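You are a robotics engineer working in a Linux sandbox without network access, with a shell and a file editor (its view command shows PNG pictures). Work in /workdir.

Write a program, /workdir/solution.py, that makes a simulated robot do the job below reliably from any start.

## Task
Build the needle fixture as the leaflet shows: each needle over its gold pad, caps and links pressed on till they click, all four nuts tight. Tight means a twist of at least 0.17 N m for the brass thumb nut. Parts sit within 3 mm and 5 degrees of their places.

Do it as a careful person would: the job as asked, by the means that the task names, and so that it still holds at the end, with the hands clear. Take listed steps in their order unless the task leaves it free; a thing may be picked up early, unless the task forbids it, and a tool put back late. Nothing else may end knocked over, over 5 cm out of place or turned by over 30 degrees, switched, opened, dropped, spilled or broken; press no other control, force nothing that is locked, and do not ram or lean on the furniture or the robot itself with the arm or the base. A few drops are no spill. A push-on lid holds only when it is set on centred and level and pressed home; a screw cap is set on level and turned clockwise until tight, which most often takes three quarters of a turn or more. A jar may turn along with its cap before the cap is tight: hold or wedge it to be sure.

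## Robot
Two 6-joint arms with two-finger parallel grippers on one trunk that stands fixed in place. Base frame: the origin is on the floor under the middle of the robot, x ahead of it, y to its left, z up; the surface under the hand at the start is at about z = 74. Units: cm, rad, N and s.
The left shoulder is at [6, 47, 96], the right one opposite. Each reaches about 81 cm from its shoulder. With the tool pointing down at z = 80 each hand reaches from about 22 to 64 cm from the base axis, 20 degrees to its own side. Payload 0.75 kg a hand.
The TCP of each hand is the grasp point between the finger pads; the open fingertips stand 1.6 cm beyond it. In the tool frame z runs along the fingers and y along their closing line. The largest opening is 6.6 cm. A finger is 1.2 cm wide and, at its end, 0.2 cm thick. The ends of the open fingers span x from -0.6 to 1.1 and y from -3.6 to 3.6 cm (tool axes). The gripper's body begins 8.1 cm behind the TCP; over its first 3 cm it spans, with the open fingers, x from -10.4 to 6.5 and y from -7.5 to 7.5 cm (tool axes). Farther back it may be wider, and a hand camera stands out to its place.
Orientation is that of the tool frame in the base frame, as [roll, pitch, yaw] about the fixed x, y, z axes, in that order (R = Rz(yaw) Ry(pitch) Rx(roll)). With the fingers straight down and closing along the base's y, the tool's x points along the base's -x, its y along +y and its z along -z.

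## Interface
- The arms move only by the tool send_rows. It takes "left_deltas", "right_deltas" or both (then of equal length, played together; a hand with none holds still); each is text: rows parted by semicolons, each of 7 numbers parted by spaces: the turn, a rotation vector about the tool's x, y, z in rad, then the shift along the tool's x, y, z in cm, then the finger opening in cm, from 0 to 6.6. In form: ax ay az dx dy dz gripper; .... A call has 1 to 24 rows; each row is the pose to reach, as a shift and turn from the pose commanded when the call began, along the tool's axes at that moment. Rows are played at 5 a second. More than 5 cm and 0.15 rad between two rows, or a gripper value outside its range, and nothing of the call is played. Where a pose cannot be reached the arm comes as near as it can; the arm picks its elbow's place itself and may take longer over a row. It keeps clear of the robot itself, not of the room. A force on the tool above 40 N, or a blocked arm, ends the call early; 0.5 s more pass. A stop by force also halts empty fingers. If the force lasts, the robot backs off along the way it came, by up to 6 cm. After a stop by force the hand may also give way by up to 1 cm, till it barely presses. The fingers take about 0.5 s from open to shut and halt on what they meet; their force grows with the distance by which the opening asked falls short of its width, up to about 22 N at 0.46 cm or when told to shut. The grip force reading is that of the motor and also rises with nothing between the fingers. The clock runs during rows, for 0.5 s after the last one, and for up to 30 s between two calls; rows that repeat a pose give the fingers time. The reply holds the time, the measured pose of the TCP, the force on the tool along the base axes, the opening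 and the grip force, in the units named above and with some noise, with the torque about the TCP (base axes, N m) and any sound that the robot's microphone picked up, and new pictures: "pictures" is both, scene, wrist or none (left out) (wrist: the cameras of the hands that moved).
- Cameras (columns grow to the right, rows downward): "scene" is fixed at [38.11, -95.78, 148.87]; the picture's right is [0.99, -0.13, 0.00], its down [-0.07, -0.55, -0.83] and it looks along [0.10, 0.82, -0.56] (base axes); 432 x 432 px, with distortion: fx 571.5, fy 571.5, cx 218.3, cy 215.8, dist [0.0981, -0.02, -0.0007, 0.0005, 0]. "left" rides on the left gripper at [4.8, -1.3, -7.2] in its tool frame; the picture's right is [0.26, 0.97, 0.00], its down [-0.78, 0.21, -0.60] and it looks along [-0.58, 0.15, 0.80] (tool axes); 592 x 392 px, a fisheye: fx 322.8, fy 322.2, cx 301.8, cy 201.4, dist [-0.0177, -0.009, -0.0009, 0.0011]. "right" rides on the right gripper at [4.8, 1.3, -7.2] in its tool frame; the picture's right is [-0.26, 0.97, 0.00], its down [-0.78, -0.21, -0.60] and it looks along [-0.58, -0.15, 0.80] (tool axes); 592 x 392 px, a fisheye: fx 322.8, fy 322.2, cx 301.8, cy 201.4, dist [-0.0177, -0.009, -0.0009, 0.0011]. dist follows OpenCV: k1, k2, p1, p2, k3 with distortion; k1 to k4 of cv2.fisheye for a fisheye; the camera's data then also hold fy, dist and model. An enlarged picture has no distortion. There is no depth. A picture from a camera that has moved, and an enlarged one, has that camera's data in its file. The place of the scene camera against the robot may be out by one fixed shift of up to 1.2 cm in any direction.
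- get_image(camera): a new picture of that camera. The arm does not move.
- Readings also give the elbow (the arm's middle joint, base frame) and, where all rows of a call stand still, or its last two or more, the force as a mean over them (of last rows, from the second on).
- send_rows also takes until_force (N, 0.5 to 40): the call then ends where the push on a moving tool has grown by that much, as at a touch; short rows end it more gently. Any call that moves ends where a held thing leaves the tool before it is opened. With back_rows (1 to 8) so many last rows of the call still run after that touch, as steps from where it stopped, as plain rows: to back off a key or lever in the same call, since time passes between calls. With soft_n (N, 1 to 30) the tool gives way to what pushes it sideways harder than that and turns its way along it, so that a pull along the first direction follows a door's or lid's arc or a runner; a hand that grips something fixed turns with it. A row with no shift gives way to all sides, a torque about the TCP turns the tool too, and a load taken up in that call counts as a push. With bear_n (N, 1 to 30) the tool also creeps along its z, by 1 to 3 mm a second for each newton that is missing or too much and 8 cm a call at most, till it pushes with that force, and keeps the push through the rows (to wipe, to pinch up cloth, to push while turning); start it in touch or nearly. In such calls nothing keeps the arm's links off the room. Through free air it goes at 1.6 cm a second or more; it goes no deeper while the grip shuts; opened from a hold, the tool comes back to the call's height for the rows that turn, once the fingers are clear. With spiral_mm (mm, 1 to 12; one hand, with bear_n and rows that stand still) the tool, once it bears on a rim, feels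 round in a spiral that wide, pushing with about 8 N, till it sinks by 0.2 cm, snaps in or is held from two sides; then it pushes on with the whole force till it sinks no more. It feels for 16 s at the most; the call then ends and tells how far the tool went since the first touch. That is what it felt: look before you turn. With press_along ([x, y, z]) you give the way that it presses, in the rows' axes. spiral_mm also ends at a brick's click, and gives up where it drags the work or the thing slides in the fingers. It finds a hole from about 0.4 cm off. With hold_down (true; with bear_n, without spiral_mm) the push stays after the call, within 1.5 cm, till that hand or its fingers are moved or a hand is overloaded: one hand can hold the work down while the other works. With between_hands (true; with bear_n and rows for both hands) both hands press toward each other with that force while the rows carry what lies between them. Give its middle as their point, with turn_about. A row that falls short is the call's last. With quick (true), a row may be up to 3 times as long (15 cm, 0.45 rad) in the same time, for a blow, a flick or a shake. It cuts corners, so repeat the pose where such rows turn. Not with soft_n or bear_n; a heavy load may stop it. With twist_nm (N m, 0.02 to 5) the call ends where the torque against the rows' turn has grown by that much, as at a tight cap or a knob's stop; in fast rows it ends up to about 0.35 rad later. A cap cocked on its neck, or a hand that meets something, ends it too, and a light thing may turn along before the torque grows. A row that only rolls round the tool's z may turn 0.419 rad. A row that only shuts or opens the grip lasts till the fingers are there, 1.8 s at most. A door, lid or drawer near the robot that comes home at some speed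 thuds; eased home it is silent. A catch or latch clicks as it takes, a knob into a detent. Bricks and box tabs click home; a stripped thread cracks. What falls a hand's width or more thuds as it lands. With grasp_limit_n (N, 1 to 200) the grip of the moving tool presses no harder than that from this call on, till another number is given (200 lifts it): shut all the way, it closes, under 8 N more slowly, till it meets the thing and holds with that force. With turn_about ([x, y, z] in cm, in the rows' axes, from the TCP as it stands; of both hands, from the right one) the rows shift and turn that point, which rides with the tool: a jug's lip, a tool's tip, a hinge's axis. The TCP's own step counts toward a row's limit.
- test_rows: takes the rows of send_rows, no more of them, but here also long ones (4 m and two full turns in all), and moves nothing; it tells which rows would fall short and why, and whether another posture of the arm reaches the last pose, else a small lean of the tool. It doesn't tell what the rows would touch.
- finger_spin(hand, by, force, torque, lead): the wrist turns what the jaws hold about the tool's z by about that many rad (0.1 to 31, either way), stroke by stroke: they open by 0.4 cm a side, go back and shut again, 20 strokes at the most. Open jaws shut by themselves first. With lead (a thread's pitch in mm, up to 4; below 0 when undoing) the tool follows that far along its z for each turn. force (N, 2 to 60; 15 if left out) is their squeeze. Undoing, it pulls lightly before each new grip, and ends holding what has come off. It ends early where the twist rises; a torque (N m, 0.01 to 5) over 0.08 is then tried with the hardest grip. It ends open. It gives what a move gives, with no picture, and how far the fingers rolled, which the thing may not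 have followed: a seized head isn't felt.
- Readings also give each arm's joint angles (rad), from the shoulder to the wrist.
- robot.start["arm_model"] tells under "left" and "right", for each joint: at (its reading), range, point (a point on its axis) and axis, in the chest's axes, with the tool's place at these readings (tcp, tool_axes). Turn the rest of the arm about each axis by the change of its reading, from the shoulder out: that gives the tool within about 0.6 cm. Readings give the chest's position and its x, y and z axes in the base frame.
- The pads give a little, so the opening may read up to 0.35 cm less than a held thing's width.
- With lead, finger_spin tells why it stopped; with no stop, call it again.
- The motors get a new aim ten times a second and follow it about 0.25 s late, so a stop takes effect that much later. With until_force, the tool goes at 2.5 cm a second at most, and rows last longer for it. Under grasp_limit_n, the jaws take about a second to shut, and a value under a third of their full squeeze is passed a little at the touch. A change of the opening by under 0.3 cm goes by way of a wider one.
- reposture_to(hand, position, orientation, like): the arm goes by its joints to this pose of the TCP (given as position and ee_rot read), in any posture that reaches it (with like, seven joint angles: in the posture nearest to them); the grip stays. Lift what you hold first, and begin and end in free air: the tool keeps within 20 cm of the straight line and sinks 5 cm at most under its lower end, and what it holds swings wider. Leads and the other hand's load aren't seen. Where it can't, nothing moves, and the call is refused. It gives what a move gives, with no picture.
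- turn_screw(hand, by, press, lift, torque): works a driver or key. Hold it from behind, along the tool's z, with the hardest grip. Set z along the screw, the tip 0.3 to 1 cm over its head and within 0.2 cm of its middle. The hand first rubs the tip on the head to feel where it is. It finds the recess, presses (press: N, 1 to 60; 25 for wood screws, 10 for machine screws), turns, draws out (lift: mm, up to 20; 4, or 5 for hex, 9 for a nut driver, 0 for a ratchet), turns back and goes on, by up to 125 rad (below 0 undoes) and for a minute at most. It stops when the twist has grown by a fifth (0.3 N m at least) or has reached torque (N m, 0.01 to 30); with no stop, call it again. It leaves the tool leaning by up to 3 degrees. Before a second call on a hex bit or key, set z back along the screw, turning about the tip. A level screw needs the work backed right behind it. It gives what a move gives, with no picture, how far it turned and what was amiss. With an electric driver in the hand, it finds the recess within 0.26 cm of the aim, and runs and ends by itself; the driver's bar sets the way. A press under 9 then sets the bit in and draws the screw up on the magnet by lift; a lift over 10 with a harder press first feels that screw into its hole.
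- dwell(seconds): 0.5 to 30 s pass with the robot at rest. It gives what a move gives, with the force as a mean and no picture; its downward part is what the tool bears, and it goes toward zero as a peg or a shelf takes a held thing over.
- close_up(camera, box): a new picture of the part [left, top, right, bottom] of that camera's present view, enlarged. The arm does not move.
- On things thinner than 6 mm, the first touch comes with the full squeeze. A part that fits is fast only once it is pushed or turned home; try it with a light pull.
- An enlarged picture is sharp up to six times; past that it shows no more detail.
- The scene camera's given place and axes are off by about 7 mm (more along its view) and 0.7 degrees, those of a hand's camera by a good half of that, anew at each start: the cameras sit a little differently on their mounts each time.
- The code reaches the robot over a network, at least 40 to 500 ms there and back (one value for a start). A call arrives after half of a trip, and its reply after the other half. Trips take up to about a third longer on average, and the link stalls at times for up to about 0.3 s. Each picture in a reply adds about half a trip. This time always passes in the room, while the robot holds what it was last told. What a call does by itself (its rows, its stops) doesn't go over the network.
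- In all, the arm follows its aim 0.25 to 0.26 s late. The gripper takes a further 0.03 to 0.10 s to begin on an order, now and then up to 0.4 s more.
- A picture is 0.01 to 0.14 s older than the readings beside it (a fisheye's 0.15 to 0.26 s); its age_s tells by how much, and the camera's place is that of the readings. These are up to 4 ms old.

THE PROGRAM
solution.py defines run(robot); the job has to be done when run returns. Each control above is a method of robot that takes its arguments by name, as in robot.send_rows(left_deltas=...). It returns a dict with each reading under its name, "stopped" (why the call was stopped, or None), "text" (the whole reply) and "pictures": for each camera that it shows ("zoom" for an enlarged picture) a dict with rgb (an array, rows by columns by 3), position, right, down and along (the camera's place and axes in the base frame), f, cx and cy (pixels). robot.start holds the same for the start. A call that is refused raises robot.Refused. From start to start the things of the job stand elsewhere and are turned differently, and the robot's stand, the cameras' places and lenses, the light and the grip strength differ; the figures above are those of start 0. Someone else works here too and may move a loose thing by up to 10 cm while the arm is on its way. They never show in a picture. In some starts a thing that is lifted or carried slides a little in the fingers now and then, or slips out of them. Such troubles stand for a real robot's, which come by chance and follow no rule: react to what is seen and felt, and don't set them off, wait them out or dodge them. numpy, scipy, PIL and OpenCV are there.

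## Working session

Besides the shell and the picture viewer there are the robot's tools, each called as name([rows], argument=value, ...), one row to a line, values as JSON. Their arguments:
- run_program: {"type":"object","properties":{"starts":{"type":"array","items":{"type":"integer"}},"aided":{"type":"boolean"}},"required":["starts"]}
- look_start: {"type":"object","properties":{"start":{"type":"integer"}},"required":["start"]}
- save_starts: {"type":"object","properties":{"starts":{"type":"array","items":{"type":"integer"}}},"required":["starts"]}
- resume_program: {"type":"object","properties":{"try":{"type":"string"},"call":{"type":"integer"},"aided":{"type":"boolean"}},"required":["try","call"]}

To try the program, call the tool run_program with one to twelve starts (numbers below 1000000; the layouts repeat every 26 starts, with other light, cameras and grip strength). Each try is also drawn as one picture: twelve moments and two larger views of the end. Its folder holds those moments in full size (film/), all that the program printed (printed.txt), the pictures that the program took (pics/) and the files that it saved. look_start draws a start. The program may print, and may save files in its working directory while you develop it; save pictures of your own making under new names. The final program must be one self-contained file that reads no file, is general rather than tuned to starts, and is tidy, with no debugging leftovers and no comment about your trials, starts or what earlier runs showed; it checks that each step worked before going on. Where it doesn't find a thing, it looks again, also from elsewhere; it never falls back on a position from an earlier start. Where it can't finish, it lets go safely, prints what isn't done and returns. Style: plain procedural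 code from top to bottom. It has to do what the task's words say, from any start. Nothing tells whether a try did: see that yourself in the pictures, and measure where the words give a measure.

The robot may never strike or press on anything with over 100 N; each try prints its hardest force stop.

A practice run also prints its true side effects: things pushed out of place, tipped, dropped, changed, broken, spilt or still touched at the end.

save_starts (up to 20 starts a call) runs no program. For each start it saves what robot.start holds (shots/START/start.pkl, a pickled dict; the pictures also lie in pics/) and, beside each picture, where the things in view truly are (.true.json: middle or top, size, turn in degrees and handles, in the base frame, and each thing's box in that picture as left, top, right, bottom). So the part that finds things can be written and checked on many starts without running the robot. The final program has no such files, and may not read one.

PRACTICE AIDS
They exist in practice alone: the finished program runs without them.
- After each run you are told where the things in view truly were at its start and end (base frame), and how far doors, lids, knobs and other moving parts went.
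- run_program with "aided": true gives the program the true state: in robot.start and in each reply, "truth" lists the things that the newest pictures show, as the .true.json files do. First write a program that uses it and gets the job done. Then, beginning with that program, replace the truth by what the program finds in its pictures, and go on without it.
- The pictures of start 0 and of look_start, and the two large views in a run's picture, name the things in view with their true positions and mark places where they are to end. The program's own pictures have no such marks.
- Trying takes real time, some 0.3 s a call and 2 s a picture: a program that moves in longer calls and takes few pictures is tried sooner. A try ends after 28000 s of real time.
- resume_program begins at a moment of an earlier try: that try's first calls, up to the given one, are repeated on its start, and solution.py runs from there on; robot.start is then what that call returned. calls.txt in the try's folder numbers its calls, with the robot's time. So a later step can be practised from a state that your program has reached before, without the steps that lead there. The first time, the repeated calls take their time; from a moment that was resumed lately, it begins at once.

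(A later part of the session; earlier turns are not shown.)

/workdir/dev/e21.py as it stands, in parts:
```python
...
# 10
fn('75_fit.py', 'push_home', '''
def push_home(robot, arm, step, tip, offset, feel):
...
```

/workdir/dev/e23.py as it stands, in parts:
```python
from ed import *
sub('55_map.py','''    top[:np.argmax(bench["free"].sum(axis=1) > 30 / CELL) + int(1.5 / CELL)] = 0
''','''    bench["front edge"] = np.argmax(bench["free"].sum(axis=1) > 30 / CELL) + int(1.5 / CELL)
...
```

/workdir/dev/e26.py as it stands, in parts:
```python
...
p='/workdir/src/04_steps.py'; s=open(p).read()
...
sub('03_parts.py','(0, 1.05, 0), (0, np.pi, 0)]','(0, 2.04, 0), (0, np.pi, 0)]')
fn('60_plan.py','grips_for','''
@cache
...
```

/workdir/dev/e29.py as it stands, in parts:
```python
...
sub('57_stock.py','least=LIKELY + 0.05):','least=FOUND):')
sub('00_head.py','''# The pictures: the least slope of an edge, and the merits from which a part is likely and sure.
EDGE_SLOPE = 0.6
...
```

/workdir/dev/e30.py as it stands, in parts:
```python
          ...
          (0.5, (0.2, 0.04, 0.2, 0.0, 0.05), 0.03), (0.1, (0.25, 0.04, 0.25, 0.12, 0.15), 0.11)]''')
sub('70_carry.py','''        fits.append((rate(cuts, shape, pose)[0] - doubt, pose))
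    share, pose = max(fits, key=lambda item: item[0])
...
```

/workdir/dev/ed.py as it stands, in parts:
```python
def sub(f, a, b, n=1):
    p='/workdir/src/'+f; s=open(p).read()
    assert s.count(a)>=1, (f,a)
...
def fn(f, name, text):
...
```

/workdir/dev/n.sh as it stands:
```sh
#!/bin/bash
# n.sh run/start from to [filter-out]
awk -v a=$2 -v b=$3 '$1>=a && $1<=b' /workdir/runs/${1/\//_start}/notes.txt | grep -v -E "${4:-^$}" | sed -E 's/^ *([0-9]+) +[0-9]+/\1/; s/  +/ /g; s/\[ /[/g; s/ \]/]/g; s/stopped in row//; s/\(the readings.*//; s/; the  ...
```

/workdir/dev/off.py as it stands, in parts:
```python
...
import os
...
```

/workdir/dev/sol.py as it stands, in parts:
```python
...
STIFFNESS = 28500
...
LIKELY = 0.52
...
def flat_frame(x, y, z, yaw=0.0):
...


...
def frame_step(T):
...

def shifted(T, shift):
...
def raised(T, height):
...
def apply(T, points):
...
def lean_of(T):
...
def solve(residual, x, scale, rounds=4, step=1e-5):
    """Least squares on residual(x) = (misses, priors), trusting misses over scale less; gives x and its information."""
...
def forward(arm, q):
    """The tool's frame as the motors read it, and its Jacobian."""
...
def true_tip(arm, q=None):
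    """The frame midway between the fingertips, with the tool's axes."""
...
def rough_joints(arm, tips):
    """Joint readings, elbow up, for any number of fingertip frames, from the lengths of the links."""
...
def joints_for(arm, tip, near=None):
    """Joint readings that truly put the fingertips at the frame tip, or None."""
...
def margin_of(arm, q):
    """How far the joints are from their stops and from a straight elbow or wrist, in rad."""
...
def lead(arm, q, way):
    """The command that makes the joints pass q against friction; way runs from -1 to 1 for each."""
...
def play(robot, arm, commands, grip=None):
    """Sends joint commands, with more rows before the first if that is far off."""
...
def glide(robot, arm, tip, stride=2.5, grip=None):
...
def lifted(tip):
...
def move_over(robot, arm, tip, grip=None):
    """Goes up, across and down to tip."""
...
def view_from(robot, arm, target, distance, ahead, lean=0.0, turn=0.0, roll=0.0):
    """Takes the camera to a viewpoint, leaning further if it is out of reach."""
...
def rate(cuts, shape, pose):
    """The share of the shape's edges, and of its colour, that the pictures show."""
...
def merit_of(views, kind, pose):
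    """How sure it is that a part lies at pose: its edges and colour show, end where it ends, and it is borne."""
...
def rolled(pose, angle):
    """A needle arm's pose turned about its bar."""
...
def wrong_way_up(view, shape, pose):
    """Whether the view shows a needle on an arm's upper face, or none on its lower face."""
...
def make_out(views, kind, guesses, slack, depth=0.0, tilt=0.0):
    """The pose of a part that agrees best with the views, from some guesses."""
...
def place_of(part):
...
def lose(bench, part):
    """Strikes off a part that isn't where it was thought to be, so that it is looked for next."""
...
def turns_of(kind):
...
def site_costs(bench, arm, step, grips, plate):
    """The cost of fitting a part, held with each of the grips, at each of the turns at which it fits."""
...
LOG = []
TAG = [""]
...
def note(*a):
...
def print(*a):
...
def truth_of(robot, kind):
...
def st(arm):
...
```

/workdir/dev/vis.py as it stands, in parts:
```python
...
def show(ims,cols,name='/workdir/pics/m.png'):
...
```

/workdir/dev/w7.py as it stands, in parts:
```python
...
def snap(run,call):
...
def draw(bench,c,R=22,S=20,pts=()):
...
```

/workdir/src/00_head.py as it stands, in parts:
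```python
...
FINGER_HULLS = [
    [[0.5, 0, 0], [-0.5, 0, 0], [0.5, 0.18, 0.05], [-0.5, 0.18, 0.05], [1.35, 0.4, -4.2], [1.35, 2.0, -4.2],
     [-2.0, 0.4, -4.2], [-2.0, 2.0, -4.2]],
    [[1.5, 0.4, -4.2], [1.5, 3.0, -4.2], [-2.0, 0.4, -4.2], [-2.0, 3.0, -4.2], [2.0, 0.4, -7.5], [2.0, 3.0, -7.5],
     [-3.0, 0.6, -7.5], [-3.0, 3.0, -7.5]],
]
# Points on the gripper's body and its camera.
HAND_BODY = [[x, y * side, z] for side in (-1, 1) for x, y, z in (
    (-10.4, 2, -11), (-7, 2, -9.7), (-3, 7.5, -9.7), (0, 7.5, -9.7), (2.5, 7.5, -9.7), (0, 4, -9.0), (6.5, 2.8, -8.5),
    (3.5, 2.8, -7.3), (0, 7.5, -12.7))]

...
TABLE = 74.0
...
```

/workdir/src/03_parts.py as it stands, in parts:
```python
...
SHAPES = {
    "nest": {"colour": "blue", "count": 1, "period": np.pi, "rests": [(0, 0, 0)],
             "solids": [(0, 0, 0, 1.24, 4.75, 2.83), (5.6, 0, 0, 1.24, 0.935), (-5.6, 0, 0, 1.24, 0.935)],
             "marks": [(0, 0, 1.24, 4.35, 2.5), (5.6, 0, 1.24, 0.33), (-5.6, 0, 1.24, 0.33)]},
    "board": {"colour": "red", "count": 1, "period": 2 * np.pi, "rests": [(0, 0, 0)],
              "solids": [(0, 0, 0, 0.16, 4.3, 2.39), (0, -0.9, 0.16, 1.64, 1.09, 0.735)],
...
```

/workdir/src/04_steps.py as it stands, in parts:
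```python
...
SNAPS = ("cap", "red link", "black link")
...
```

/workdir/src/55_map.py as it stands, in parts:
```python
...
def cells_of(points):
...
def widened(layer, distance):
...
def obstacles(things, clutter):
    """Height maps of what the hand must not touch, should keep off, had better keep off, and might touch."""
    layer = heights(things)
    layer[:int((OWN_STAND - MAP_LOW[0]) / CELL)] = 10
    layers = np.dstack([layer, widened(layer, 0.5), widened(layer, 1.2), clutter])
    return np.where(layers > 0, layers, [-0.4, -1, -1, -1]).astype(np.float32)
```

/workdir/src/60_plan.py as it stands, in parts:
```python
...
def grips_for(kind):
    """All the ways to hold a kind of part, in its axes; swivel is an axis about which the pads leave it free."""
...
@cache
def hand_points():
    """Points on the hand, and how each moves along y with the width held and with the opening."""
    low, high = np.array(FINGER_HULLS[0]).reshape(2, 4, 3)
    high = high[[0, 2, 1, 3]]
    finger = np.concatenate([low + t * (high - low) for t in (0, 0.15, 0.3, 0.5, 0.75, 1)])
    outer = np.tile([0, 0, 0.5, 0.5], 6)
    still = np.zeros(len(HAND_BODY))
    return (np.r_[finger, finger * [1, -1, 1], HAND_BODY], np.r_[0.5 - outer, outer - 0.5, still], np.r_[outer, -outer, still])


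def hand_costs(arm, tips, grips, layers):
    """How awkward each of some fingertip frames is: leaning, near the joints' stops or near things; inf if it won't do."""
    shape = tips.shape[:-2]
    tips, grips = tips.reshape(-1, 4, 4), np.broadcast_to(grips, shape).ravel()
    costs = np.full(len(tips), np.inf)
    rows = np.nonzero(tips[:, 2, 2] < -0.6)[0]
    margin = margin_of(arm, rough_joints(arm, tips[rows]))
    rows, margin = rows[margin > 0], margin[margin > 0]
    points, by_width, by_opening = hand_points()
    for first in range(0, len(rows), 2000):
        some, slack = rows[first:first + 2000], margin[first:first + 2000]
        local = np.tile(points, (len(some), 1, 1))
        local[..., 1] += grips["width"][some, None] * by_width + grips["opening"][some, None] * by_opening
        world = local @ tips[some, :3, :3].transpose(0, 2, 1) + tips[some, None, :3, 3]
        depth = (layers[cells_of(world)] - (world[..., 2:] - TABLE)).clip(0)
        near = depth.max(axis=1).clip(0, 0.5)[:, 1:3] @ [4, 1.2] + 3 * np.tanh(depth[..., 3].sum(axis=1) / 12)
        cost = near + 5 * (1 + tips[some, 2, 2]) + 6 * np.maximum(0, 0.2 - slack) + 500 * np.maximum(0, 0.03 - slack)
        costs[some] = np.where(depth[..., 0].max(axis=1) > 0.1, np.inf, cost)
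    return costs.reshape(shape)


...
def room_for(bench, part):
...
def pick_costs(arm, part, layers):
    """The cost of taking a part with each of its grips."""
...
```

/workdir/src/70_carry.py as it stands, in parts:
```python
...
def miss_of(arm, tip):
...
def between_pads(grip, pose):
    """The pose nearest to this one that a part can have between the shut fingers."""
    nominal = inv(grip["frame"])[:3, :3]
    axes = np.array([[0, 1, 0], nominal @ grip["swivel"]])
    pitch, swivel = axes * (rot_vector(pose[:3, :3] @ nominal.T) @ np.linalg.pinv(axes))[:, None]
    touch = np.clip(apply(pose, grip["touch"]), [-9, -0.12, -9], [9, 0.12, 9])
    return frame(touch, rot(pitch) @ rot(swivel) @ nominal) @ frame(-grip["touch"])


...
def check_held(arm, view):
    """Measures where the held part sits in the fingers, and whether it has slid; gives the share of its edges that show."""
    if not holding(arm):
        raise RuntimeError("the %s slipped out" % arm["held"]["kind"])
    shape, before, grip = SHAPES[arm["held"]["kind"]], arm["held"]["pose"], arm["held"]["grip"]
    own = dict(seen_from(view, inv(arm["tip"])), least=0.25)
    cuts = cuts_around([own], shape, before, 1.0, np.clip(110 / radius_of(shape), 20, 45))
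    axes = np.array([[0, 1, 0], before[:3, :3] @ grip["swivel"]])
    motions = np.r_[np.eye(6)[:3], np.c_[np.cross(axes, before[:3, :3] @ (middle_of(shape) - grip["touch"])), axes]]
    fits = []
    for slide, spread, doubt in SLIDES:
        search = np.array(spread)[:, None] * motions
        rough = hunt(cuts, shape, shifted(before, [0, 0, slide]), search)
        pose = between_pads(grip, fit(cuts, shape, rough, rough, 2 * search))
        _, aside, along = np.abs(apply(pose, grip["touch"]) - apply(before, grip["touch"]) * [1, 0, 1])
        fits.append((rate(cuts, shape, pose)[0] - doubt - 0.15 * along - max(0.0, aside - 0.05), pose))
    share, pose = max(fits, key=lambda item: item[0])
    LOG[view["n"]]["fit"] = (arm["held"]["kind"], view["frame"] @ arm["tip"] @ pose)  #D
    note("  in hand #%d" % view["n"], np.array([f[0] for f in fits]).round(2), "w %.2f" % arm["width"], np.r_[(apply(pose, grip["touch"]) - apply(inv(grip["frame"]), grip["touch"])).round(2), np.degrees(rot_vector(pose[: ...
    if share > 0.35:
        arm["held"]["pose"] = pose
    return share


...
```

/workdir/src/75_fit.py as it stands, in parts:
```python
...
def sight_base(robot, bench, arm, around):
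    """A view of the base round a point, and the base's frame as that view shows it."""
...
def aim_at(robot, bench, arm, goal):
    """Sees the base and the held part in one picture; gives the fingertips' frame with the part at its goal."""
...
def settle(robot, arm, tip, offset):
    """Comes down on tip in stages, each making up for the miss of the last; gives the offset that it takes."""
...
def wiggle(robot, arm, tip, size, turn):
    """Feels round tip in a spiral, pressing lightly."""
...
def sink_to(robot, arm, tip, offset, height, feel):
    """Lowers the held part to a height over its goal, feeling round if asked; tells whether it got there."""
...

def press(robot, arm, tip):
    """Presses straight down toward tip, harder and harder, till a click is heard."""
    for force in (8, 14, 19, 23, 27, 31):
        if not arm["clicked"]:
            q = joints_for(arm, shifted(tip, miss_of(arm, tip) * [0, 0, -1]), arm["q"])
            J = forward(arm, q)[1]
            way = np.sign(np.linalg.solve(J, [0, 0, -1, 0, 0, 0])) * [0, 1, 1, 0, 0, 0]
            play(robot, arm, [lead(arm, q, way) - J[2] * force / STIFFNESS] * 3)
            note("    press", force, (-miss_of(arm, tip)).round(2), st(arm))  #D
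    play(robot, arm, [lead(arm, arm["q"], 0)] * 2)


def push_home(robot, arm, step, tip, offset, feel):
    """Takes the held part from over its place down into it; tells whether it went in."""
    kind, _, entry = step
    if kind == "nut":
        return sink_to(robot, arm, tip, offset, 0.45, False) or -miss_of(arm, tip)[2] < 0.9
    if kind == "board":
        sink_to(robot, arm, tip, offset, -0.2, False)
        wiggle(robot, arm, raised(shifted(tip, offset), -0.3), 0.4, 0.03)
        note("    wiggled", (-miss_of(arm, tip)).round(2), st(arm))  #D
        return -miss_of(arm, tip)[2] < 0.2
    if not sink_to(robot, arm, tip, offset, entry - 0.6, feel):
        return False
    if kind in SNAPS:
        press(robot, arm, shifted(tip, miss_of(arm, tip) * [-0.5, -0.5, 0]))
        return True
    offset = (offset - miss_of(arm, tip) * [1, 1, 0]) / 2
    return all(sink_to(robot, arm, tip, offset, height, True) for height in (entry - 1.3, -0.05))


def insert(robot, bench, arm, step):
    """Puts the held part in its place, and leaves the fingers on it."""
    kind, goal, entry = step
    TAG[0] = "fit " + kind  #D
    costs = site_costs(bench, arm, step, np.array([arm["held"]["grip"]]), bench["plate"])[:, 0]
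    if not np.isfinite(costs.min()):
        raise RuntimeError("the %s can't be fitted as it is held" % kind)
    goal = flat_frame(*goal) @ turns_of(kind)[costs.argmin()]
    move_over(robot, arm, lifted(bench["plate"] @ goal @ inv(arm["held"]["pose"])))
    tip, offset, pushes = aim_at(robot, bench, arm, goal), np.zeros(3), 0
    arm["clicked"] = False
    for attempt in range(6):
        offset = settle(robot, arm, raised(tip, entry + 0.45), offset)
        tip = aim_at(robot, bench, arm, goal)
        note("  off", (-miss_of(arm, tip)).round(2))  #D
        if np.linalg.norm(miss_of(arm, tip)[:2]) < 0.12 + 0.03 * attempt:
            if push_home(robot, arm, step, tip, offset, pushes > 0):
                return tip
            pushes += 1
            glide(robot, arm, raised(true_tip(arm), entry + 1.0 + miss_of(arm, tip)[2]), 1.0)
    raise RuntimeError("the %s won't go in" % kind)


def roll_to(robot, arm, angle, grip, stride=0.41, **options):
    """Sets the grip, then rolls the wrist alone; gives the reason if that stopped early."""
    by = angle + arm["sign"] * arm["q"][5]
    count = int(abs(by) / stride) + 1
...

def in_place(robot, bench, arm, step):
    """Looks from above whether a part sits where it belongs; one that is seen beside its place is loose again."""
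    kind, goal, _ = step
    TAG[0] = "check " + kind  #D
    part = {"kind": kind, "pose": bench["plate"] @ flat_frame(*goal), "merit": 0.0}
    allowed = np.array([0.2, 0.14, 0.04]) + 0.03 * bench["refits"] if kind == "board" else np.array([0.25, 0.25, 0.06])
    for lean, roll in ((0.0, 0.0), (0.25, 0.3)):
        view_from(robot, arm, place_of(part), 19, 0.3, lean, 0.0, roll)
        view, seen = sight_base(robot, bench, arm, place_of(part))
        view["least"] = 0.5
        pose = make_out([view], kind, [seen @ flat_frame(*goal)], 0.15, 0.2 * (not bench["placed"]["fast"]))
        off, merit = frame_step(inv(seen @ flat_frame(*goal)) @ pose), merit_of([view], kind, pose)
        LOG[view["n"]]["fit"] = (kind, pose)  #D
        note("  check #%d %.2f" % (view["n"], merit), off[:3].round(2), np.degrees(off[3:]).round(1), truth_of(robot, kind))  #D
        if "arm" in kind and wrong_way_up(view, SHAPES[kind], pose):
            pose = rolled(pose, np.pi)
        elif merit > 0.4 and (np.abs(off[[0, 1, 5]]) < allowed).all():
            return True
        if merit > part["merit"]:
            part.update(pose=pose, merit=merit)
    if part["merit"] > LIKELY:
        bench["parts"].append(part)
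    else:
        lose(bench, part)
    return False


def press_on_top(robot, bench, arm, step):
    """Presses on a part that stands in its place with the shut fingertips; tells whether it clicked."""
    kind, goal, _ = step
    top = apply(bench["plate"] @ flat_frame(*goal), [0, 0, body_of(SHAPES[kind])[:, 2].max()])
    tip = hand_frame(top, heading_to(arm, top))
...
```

View /workdir/pics/m.png

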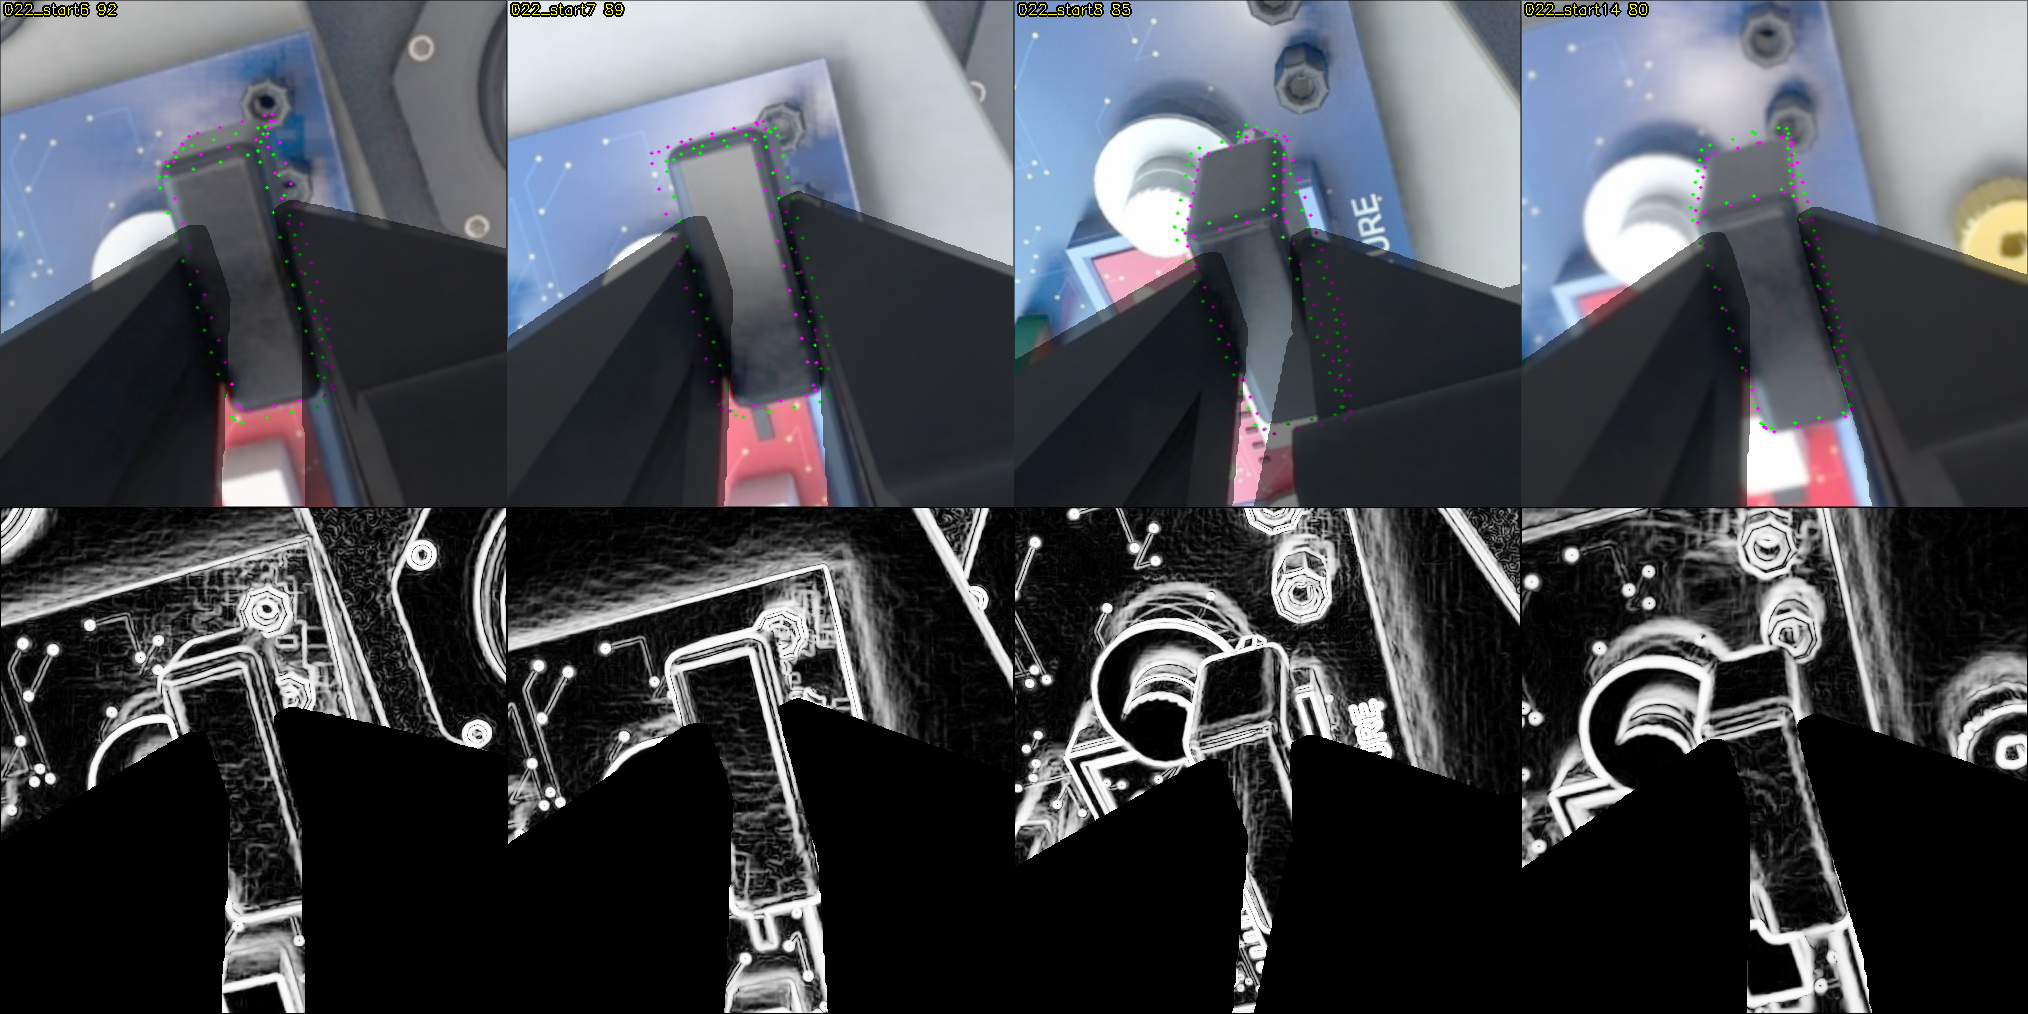

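```bash
cd /workdir/dev; cat > e32.py <<'EOF'
from ed import *
sub('70_carry.py','''        _, aside, along = np.abs(apply(pose, grip["touch"]) - apply(before, grip["touch"]) * [1, 0, 1])
        fits.append((rate(cuts, shape, pose)[0] - doubt - 0.15 * along - max(0.0, aside - 0.05), pose))
''','''        slid = abs(apply(pose - before, grip["touch"])[2])
        fits.append((rate(cuts, shape, pose)[0] - doubt - 0.15 * slid, pose))
''')
sub('70_carry.py','[-9, -0.12, -9], [9, 0.12, 9]','[-9, -0.07, -9], [9, 0.07, 9]')
fn('75_fit.py','press','''
def press(robot, arm, tip):
    """Presses straight down toward tip, harder and harder, till a click is heard or the hand slips past it."""
    for force in (8, 14, 19, 23, 27, 31):
        miss = miss_of(arm, tip)
        if not arm["clicked"] and miss[2] < 0.55 and np.linalg.norm(miss[:2]) < 0.45:
            q = joints_for(arm, raised(tip, -miss[2]), arm["q"])
            J = forward(arm, q)[1]
            way = np.sign(np.linalg.solve(J, [0, 0, -1, 0, 0, 0])) * [0, 1, 1, 0, 0, 0]
            play(robot, arm, [lead(arm, q, way) - J[2] * force / STIFFNESS] * 3)
            note("    press", force, (-miss_of(arm, tip)).round(2), st(arm))  #D
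    play(robot, arm, [lead(arm, arm["q"], 0)] * 2)
''')
fn('75_fit.py','push_home','''
def push_home(robot, arm, step, tip, offset, misses):
    """Takes the held part from over its place down into it; tells whether it may be let go there."""
    kind, _, entry = step
    if kind == "nut":
        return sink_to(robot, arm, tip, offset, 0.45, False) or -miss_of(arm, tip)[2] < 0.9
    if kind == "board":
        sink_to(robot, arm, tip, offset, -0.2, False)
        wiggle(robot, arm, raised(shifted(tip, offset), -0.3), 0.4, 0.03)
        note("    wiggled", (-miss_of(arm, tip)).round(2), st(arm))  #D
        return -miss_of(arm, tip)[2] < 0.2
    if not sink_to(robot, arm, tip, offset, entry - 0.6, misses > 0):
        return False
    if kind in SNAPS:
        press(robot, arm, shifted(tip, miss_of(arm, tip) * [-0.5, -0.5, 0]))
        return arm["clicked"] or (misses > 1 and np.linalg.norm(miss_of(arm, tip) * [2, 2, 1]) < 0.6)
    offset = (offset - miss_of(arm, tip) * [1, 1, 0]) / 2
    if not sink_to(robot, arm, tip, offset, entry - 1.3, True):
        return False
    if kind == "pillar":
        return not all(sink_to(robot, arm, tip, offset, height, False) for height in (1.8, 0.9, -0.05)) or True
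    return sink_to(robot, arm, tip, offset, -0.05, True)
''')
sub('75_fit.py','''    if kind == "pillar":
        return not all(sink_to(robot, arm, tip, offset, height, False) for height in (1.8, 0.9, -0.05)) or True
    return sink_to(robot, arm, tip, offset, -0.05, True)''','''    return sink_to(robot, arm, tip, offset, -0.05, kind != "pillar") or kind == "pillar"''')
fn('75_fit.py','insert','''
def insert(robot, bench, arm, step):
    """Puts the held part in its place, and leaves the fingers on it."""
    kind, goal, entry = step
    TAG[0] = "fit " + kind  #D
    costs = site_costs(bench, arm, step, np.array([arm["held"]["grip"]]), bench["plate"])[:, 0]
    if not np.isfinite(costs.min()):
        raise RuntimeError("the %s can't be fitted as it is held" % kind)
    goal, as_taken = flat_frame(*goal) @ turns_of(kind)[costs.argmin()], arm["held"]["pose"]
    move_over(robot, arm, lifted(bench["plate"] @ goal @ inv(as_taken)))
    tip, offset, misses = aim_at(robot, bench, arm, goal), np.zeros(3), 0
    arm["clicked"] = False
    for attempt in range(7):
        offset = settle(robot, arm, raised(tip, entry + 0.45), offset)
        tip = aim_at(robot, bench, arm, goal)
        note("  off", (-miss_of(arm, tip)).round(2))  #D
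        if np.linalg.norm(miss_of(arm, tip)[:2]) < 0.12 + 0.03 * attempt:
            if push_home(robot, arm, step, tip, offset, misses):
                return tip
            misses += 1
            glide(robot, arm, raised(true_tip(arm), entry + 1.5 + miss_of(arm, tip)[2]), 1.0)
            if misses == 2:
                arm["held"]["pose"] = as_taken
            tip = aim_at(robot, bench, arm, goal)
    raise RuntimeError("the %s won't go in" % kind)
''')
fn('75_fit.py','in_place','''
def in_place(robot, bench, arm, step):
    """Looks from above whether a part sits where it belongs; one that is seen beside its place is loose again."""
    kind, goal, _ = step
    TAG[0] = "check " + kind  #D
    part = {"kind": kind, "pose": bench["plate"] @ flat_frame(*goal), "merit": 0.0}
    allowed = np.array([0.2, 0.14, 0.04]) + 0.03 * bench["refits"] if kind == "board" else np.array([0.25, 0.25, 0.06])
    wanted = 2 if kind in SNAPS else 1
    for lean, roll in ((0.0, 0.0), (0.25, 0.35), (0.1, -0.35)):
        view_from(robot, arm, place_of(part), 19, 0.3, lean, 0.0, roll)
        view, seen = sight_base(robot, bench, arm, place_of(part))
        view["least"] = 0.5
        depth = 0.2 if kind == "nut" and not bench["placed"]["fast"] else 0.0
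        pose = make_out([view], kind, [seen @ flat_frame(*goal)], 0.15, depth)
        off, merit = frame_step(inv(seen @ flat_frame(*goal)) @ pose), merit_of([view], kind, pose)
        LOG[view["n"]]["fit"] = (kind, pose)  #D
        note("  check #%d %.2f" % (view["n"], merit), off[:3].round(2), np.degrees(off[3:]).round(1), truth_of(robot, kind))  #D
        if "arm" in kind and wrong_way_up(view, SHAPES[kind], pose):
            pose = rolled(pose, np.pi)
        elif merit > 0.4 and (np.abs(off[[0, 1, 5]]) < allowed).all():
            wanted -= 1
        if not wanted:
            return True
        if merit > part["merit"]:
            part.update(pose=pose, merit=merit)
    if part["merit"] > LIKELY:
        bench["parts"].append(part)
    else:
        lose(bench, part)
    return False
''')
EOF
python3 e32.py; ./build.sh; cd ..; W=150 dev/n.sh 022/10 470 560 | head -70; grep -h "check #" runs/02[02]_start*/notes.txt | awk '{print $5}' | sort -n | head -20 | tr '\n' ' '
```

```text
2470 solution.py
471 settle [0.03 -0.09 -0.11]
472 settle [-0.05 -0.06 -0.02]
473 dots #104 29 [0.02 -0.04 -0.03] [0.2 0.2 -0.]
473 in hand #104 [0.67 0.62 0.61 0.58] w 1.47 [-0.21 -0.04 0.35 0. 2.9 0.]
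473 off [-0.02 0.07 4.47]
474 sink to 3.40 [0.14 0.02 3.66] w 1.47 F [3. 1. 3.] Mz -0.05 
475 sink to 2.70 [0.06 -0.07 2.72] w 1.47 F [-5. -4. 1.] Mz 0.02 
476 sink to -0.05 [0.17 -0.05 -0.02] w 1.47 F [3. 2. 0.] Mz -0.05 
480 dots #105 33 [0.01 -0.02 -0.01] [-0.1 -0.1 0.]
480 check #105 0.71 [0.03 -0.02 -0.] [0. -0. -0.] truth [5.14 -7.21 1.2] [5.21 -2.44 1.2] [5.31 7.22 1.2] [5.25 2.44 1.2]
480 FITTED pillar True
480 direct red arm inf
480 relay cost 3.4
480 take red arm left [56.2 18.9 75.9] lean 9 x 0.0 w 1.79 span 1.79 cost 0.8
485 seen #106 0.82 [-0. 0.01 -0.] [-0.1 0.3 -0.1]
485 blotch 0.03 up 0.92
488 at grip [0.04 -0.07 -0.04]
489 shut 1.57 of 1.79
490 put red arm [40.8 1.2 74.1] lean 9 cost 1.2
492 in hand #107 [0.79 0.71 0.7 0.66] w 1.57 [0.09 0.03 -0.06 -0.1 0.1 -0.5]
493 down [0.07 0.07 -0.04]
495 direct red arm 0.8
495 take red arm right [41.9 4.7 74.6] lean 9 x 0.0 w 1.79 span 1.79 cost 0.0
500 seen #108 0.87 [0.06 -0.09 0.] [0.1 0.5 0.1]
500 blotch 0.09 up 0.98
503 at grip [0.06 -0.06 -0.08]
504 shut 1.59 of 1.79
508 dots #109 26 [0.03 -0.02 -0.] [0.1 0.1 0.]
508 in hand #109 [0.8 0.72 0.71 0.68] w 1.59 [0.13 -0. -0.16 0. -0.2 -0.4]
510 settle [0.04 -0.01 0.16]
511 settle [-0.06 0.02 0.08]
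512 dots #110 21 [0.02 -0.01 0.02] [0.1 0.2 -0.]
512 in hand #110 [0.76 0.71 0.7 0.68] w 1.59 [0.12 -0.01 -0.16 0. -0.2 -0.5]
512 off [0.08 -0.02 1.93]
513 sink to 1.00 [-0.07 -0.02 0.58] w 1.59 F [9. 8. 0.] Mz 0.01 
514 sink to 0.30 [-0.04 -0.07 0.11] w 1.59 F [12. 10. -2.] Mz 0.02 
515 sink to -0.05 [-0.01 0.01 0.17] w 1.59 F [-13. -10. 1.] Mz -0.01 
519 dots #111 36 [-0.01 0. 0.03] [-0. 0.1 -0.]
519 check #111 0.78 [-0.01 0.01 0.] [0. 0. 0.2] truth [2.22 5.25 2.2]
519 blotch 0.02 up 0.99
519 FITTED red arm True
519 direct yellow arm inf
519 relay cost 1.1
519 take yellow arm left [48.4 16. 75.9] lean 3 x 0.0 w 1.79 span 1.79 cost 0.0
524 seen #112 0.88 [0.02 -0.06 0.02] [0.1 0.3 0.]
524 blotch 0.07 up 0.99
527 at grip [-0.07 -0.04 0.04]
528 shut 1.61 of 1.79
529 put yellow arm [37.8 3.2 74.1] lean 9 cost 1.1
532 in hand #113 [0.78 0.74 0.73 0.72] w 1.61 [-0.12 0.03 0.04 -0. -0. 0.5]
533 down [0.05 -0. -0.05]
535 direct yellow arm 0.7
535 take yellow arm right [38.4 6.3 74.5] lean 9 x 0.0 w 1.79 span 1.79 cost 0.0
540 seen #114 0.88 [-0. -0.03 0.01] [-0.2 -0.3 0.4]
540 blotch 0.14 up 0.99
543 at grip [-0.08 -0.05 0.13]
544 shut 1.58 of 1.79
547 dots #115 38 [-0. -0.01 0.01] [0.1 0.1 -0.]
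547 in hand #115 [0.8 0.75 0.74 0.71] w 1.58 [-0.17 -0.01 0.12 -0. -0.2 0.4]
549 settle [0.08 -0.01 -0.04]
550 settle [-0.06 -0.1 0.25]
552 settle [0.03 0.04 0.07]
553 settle [0. 0.05 0.1]
554 dots #116 28 [0.03 0. -0.] [0.1 0.1 0.]
554 in hand #116 [0.8 0.75 0.74 0.7] w 1.58 [-0.17 -0.02 0.12 -0. -0.2 0.3]
554 off [-0.02 -0.08 1.94]
555 sink to 1.00 [-0.02 0.01 0.93] w 1.58 F [-0. -1. 2.] Mz 0.01 
556 sink to 0.30 [0.05 -0.01 0.24] w 1.58 F [2. 1. 2.] Mz 0.04 
557 sink to -0.05 [0.05 0.03 0.01] w 1.58 F [-0. -1. 4.] Mz 0.00 
-0.01 0.07 0.16 0.22 0.57 0.64 0.66 0.66 0.67 0.67 0.67 0.67 0.67 0.68 0.68 0.68 0.68 0.68 0.69 0.69 
```

```bash
cd /workdir/dev; cat > e33.py <<'EOF'
from ed import *
sub('00_head.py','''# Points on the gripper's body and its camera.
HAND_BODY = [[x, y * side, z] for side in (-1, 1) for x, y, z in (
    (-10.4, 2, -11), (-7, 2, -9.7), (-3, 7.5, -9.7), (0, 7.5, -9.7), (2.5, 7.5, -9.7), (0, 4, -9.0), (6.5, 2.8, -8.5),
    (3.5, 2.8, -7.3), (0, 7.5, -12.7))]''','''# Points on the gripper's body, its motor and its camera.
HAND_BODY = [point for xs, half, count, zs in (((-3, 0, 2.5), 7.5, 7, (-9.7,)), ((-3, 2.5), 7.5, 5, (-12.7,)),
                                               ((-7.5, -5.2), 2.0, 3, (-9.7,)), ((-10.4,), 2.0, 3, (-11,)),
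                                               ((3.5,), 2.8, 3, (-7.3,)), ((6.5,), 2.8, 3, (-8.5, -11)))
             for point in product(xs, np.linspace(-half, half, count), zs)]''')
fn('60_plan.py','hand_points','''
@cache
def hand_points():
    """Points on the fingers and then on the body, and how each moves along y with the width held and with the opening."""
    (low, high), upper = np.array(FINGER_HULLS[0]).reshape(2, 4, 3), np.array(FINGER_HULLS[1]).reshape(2, 4, 3)
    finger = np.concatenate([low + t * (high[[0, 2, 1, 3]] - low) for t in (0, 0.15, 0.3, 0.5, 0.75, 1)]
                            + [upper.mean(axis=0)[[0, 2, 1, 3]]])
    outer = np.tile([0, 0, 0.5, 0.5], 7)
    still = np.zeros(len(HAND_BODY))
    return (np.r_[finger, finger * [1, -1, 1], HAND_BODY], np.r_[0.5 - outer, outer - 0.5, still], np.r_[outer, -outer, still])
''')
sub('60_plan.py','''        depth = (layers[cells_of(world)] - (world[..., 2:] - TABLE)).clip(0)
        near = depth.max(axis=1).clip(0, 0.5)[:, 1:3] @ [4, 1.2] + 3 * np.tanh(depth[..., 3].sum(axis=1) / 12)
        cost = near + 5 * (1 + tips[some, 2, 2]) + 6 * np.maximum(0, 0.2 - slack) + 500 * np.maximum(0, 0.03 - slack)
        costs[some] = np.where(depth[..., 0].max(axis=1) > 0.1, np.inf, cost)
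''','''        tops = layers[cells_of(world)]
        depth = (tops - (world[..., 2:] - TABLE)).clip(0)
        fingers, body = np.split(depth, [-len(HAND_BODY)], axis=1)
        hazard = body[..., 3] / tops[:, -len(HAND_BODY):, 3].clip(1)
        cost = (depth.max(axis=1).clip(0, 0.5)[:, 1:3] @ [4, 1.2] + 3 * np.tanh(fingers[..., 3].sum(axis=1) / 12)
                + 20 * hazard.max(axis=1) + 0.5 * hazard.sum(axis=1)
                + 5 * (1 + tips[some, 2, 2]) + 6 * np.maximum(0, 0.2 - slack) + 500 * np.maximum(0, 0.03 - slack))
        costs[some] = np.where(np.maximum(depth[..., 0].max(axis=1), body[..., 2].max(axis=1)) > 0.1, np.inf, cost)
''')
sub('55_map.py','widened(layer, 1.2), clutter])','widened(layer, 1.2), widened(clutter, 0.5)])')
EOF
python3 e33.py; ./build.sh; cat > w9.py <<'EOF'
from w7 import *
def box_of(d):
    for v in [d]+d['views']:
        for t in v.get('truth') or []:
            if 'source' in t['name']: return t
def clearance(t,tip,g):
    pts,bw,bo=hand_points(); pts=pts.copy(); pts[:,1]+=g['width']*bw+g['opening']*bo
    P=apply(inv(flat_frame(*t['centre'],np.radians(t['yaw']))),apply(tip,pts))
    q=np.abs(P)-np.array(t['size'])/2
    return (np.linalg.norm(q.clip(0),axis=1)+q.max(axis=1).clip(None,0)).min()
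if __name__=='__main__':
  ims=[]
  for run,call,kind in (('022_start2',440,'pillar'),('022_start7',896,'nut'),('022_start8',577,'pillar'),('022_start8',609,'pillar')):
    d,bench=snap(run,call); t=box_of(d); print({k:t[k] for k in t if k in('centre','size','yaw','top')})
    ps=[p for p in bench['parts'] if p['kind']==kind]
    part=max(ps,key=lambda p:place_of(p)[0]*(1 if call!=609 else -1)); part.pop('failed',0)
    print(run,place_of(part),np.degrees(lean_of(part['pose'])).round())
    layers=room_for(bench,part); free=layers.copy(); free[...,3]=-1
    g=grips_for(kind)
    for arm in bench['arms']:
        c=pick_costs(arm,part,layers); c0=pick_costs(arm,part,free)
        tips=part['pose']@g['approach']; ok=np.nonzero(np.isfinite(c))[0]
        cl=np.array([clearance(t,tips[i],g[i]) for i in ok])
        for i in list(np.argsort(c)[:3])+[ok[k] for k in np.argsort(-cl.clip(None,0.7)+0.01*c[ok])[:2]]:
            if np.isfinite(c[i]): print('  ',arm['side'],'cost %.1f clutter %.1f'%(c[i],c[i]-c0[i]),'lean %.0f'%np.degrees(np.pi-lean_of(tips[i])),'x',tips[i][:3,0].round(1),'y',tips[i][:3,1].round(1),'margin %.2f'%margin_of(arm,rough_joints(arm,tips[i])),g['cost'][i],'clear %.1f'%clearance(t,tips[i],g[i]))
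    P=flat_frame(*t['centre'],np.radians(t['yaw']))
    ims.append(draw(bench,place_of(part),pts=np.r_[[place_of(part)],apply(P,np.array([[1,1,1],[1,-1,1],[-1,1,1],[-1,-1,1]])*t['size']/2)],R=22,S=11))
  show(ims,4)
EOF
python3 w9.py
```

```text
2475 solution.pyTraceback (most recent call last):
  File "/workdir/dev/w9.py", line 14, in <module>
    d,bench=snap(run,call); t=box_of(d); print({k:t[k] for k in t if k in('centre','size','yaw','top')})
                                                                ^
TypeError: 'NoneType' object is not iterable
```

View /workdir/pics/m.png

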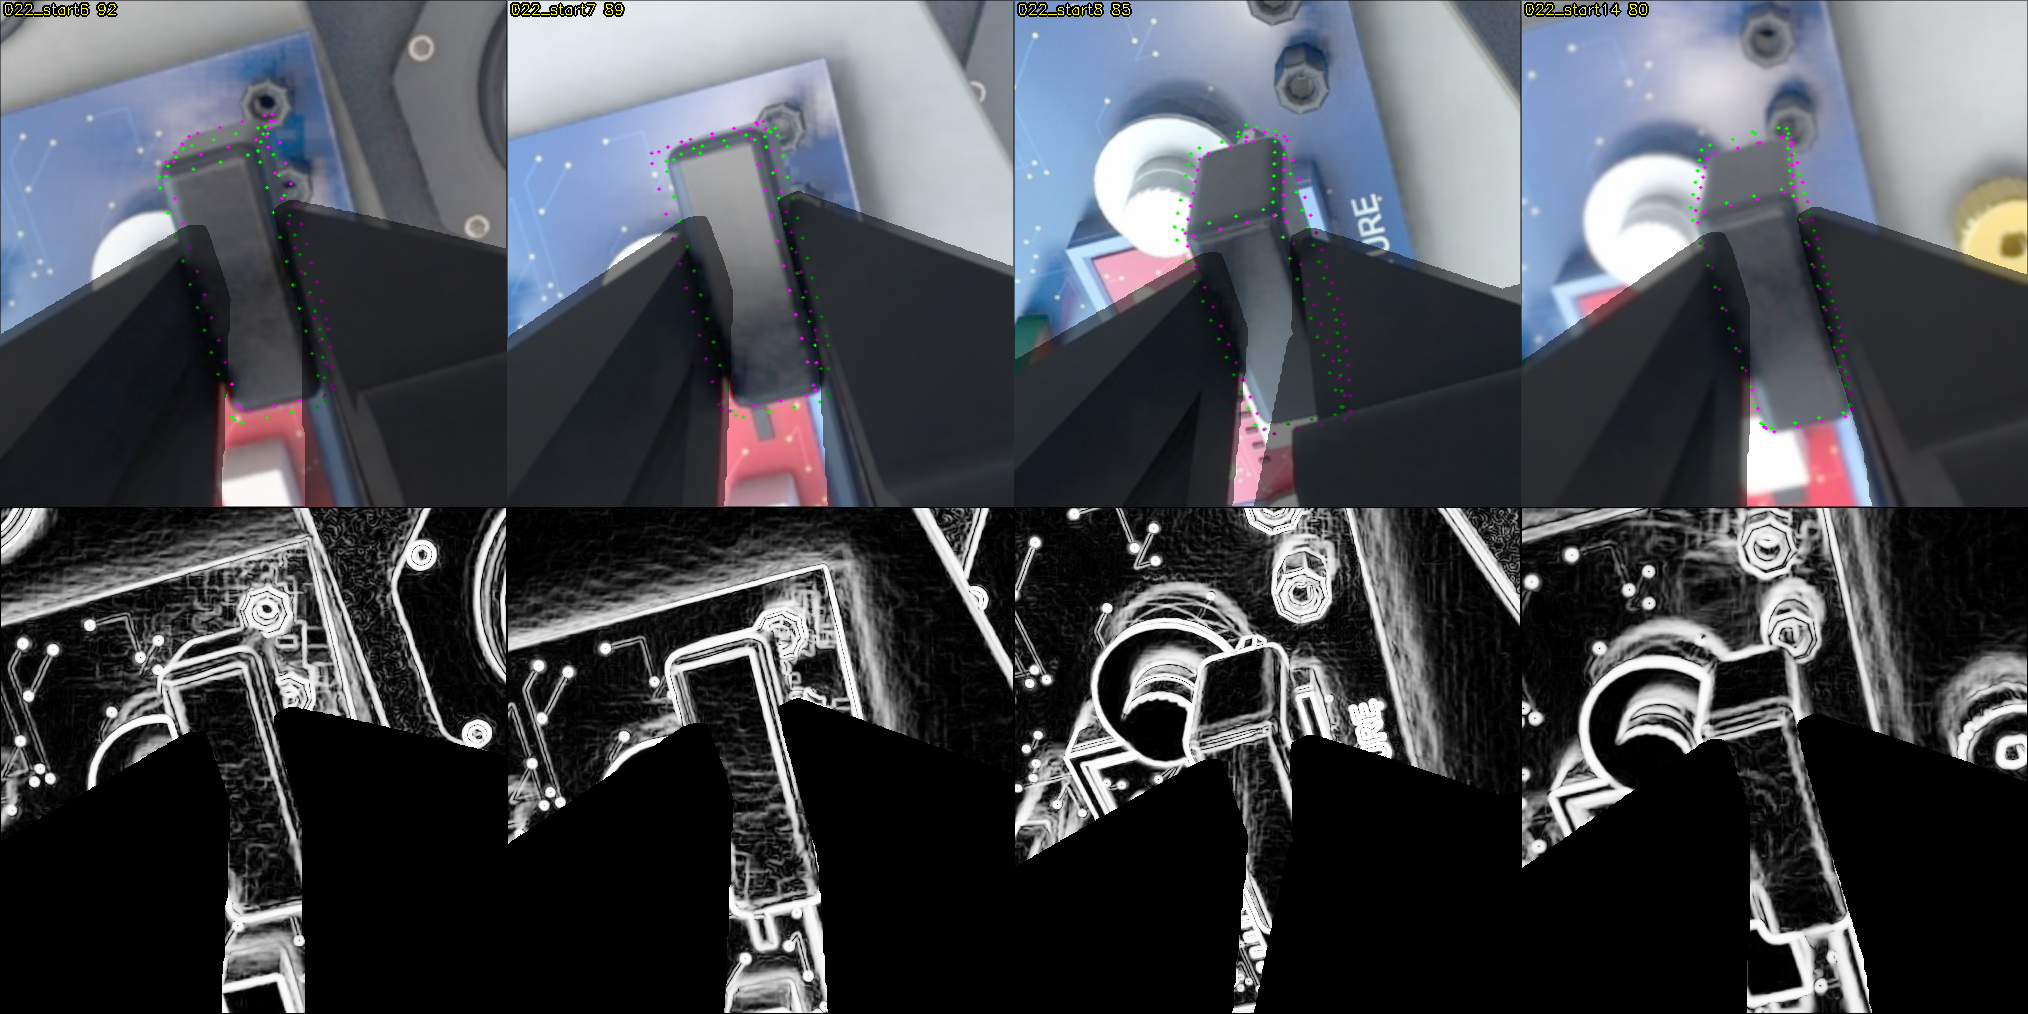

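```bash
cd /workdir/dev; cat > w9.py <<'EOF'
from w7 import *
if __name__=='__main__':
  ims=[]
  for run,call,kind in (('022_start2',440,'pillar'),('022_start7',896,'nut'),('022_start8',577,'pillar'),('022_start8',609,'pillar')):
    d,bench=snap(run,call)
    ps=[p for p in bench['parts'] if p['kind']==kind]
    part=max(ps,key=lambda p:place_of(p)[0]*(1 if call!=609 else -1)); part.pop('failed',0)
    print(run,place_of(part),np.degrees(lean_of(part['pose'])).round())
    layers=room_for(bench,part); free=layers.copy(); free[...,3]=-1
    g=grips_for(kind); best=(np.inf,None)
    for arm in bench['arms']:
        t0=time.time(); c=pick_costs(arm,part,layers); t0=time.time()-t0; c0=pick_costs(arm,part,free)
        tips=part['pose']@g['approach']
        for i in list(np.argsort(c)[:3]):
            if np.isfinite(c[i]): print('  ',arm['side'],'cost %.1f clutter %.1f'%(c[i],c[i]-c0[i]),'lean %.0f'%np.degrees(np.pi-lean_of(tips[i])),'x',tips[i][:3,0].round(1),'y',tips[i][:3,1].round(1),'margin %.2f'%margin_of(arm,rough_joints(arm,tips[i])),g['cost'][i],'%.2fs'%t0)
        best=min(best,(c.min(),tips[c.argmin()]),key=lambda w:w[0])
    ims.append(draw(bench,place_of(part),pts=np.r_[[place_of(part)],apply(best[1],HAND_BODY)[::2]] if best[1] is not None else [],R=20,S=12))
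  for r in ('2','7','8'): ims.append(cv2.resize(cv2.imread(sorted(glob.glob('/workdir/runs/022_start%s/film/*.png'%r))[0])[:,:,::-1],(480,480)))
  show(ims,4)
EOF
python3 w9.py
```

```text
022_start2 [ 72.973 -28.687  75.212] 0.0
   right cost 15.6 clutter 8.4 lean 43 x [ 0.7 -0.2  0.7] y [-0.3 -1.   0. ] margin 0.06 5.0 0.01s
   right cost 15.7 clutter 8.4 lean 43 x [-0.7  0.2 -0.7] y [ 0.3  1.  -0. ] margin 0.05 5.0 0.01s
   right cost 16.4 clutter 8.4 lean 43 x [ 0.7 -0.2  0.7] y [-0.3 -1.   0. ] margin 0.06 5.8 0.01s
022_start7 [ 70.747 -24.719  74.909] 0.0
   right cost 17.8 clutter 10.5 lean 34 x [-0.8 -0.  -0.6] y [ 0.  1. -0.] margin 0.09 5.8 0.01s
   right cost 18.2 clutter 11.0 lean 34 x [0.8 0.  0.6] y [-0. -1.  0.] margin 0.12 5.8 0.01s
   right cost 18.9 clutter 11.7 lean 43 x [-0.7  0.2 -0.7] y [ 0.3  1.  -0. ] margin 0.06 5.0 0.01s
022_start8 [ 63.939 -24.692  74.81 ] 90.0
   right cost 12.7 clutter 5.9 lean 16 x [ 0.2  1.  -0.1] y [ 0.9 -0.2  0.3] margin 0.11 5.0 0.01s
   right cost 13.4 clutter 6.1 lean 16 x [ 0.2  1.  -0.1] y [ 0.9 -0.2  0.3] margin 0.11 5.8 0.01s
   right cost 13.9 clutter 7.5 lean 16 x [0.2 1.  0.1] y [ 0.9 -0.2  0.3] margin 0.20 5.0 0.01s
022_start8 [ 51.155 -20.702  74.806] 90.0
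   right cost 5.0 clutter 0.0 lean 4 x [-1.   0.2  0.1] y [0.2 1.  0. ] margin 0.30 5.0 0.01s
   right cost 5.0 clutter 0.0 lean 4 x [ 1.  -0.2 -0.1] y [-0.2 -1.  -0. ] margin 0.32 5.0 0.01s
   right cost 5.0 clutter 0.0 lean 5 x [ 1.  -0.2  0.1] y [-0.2 -1.  -0. ] margin 0.39 5.0 0.01s
```

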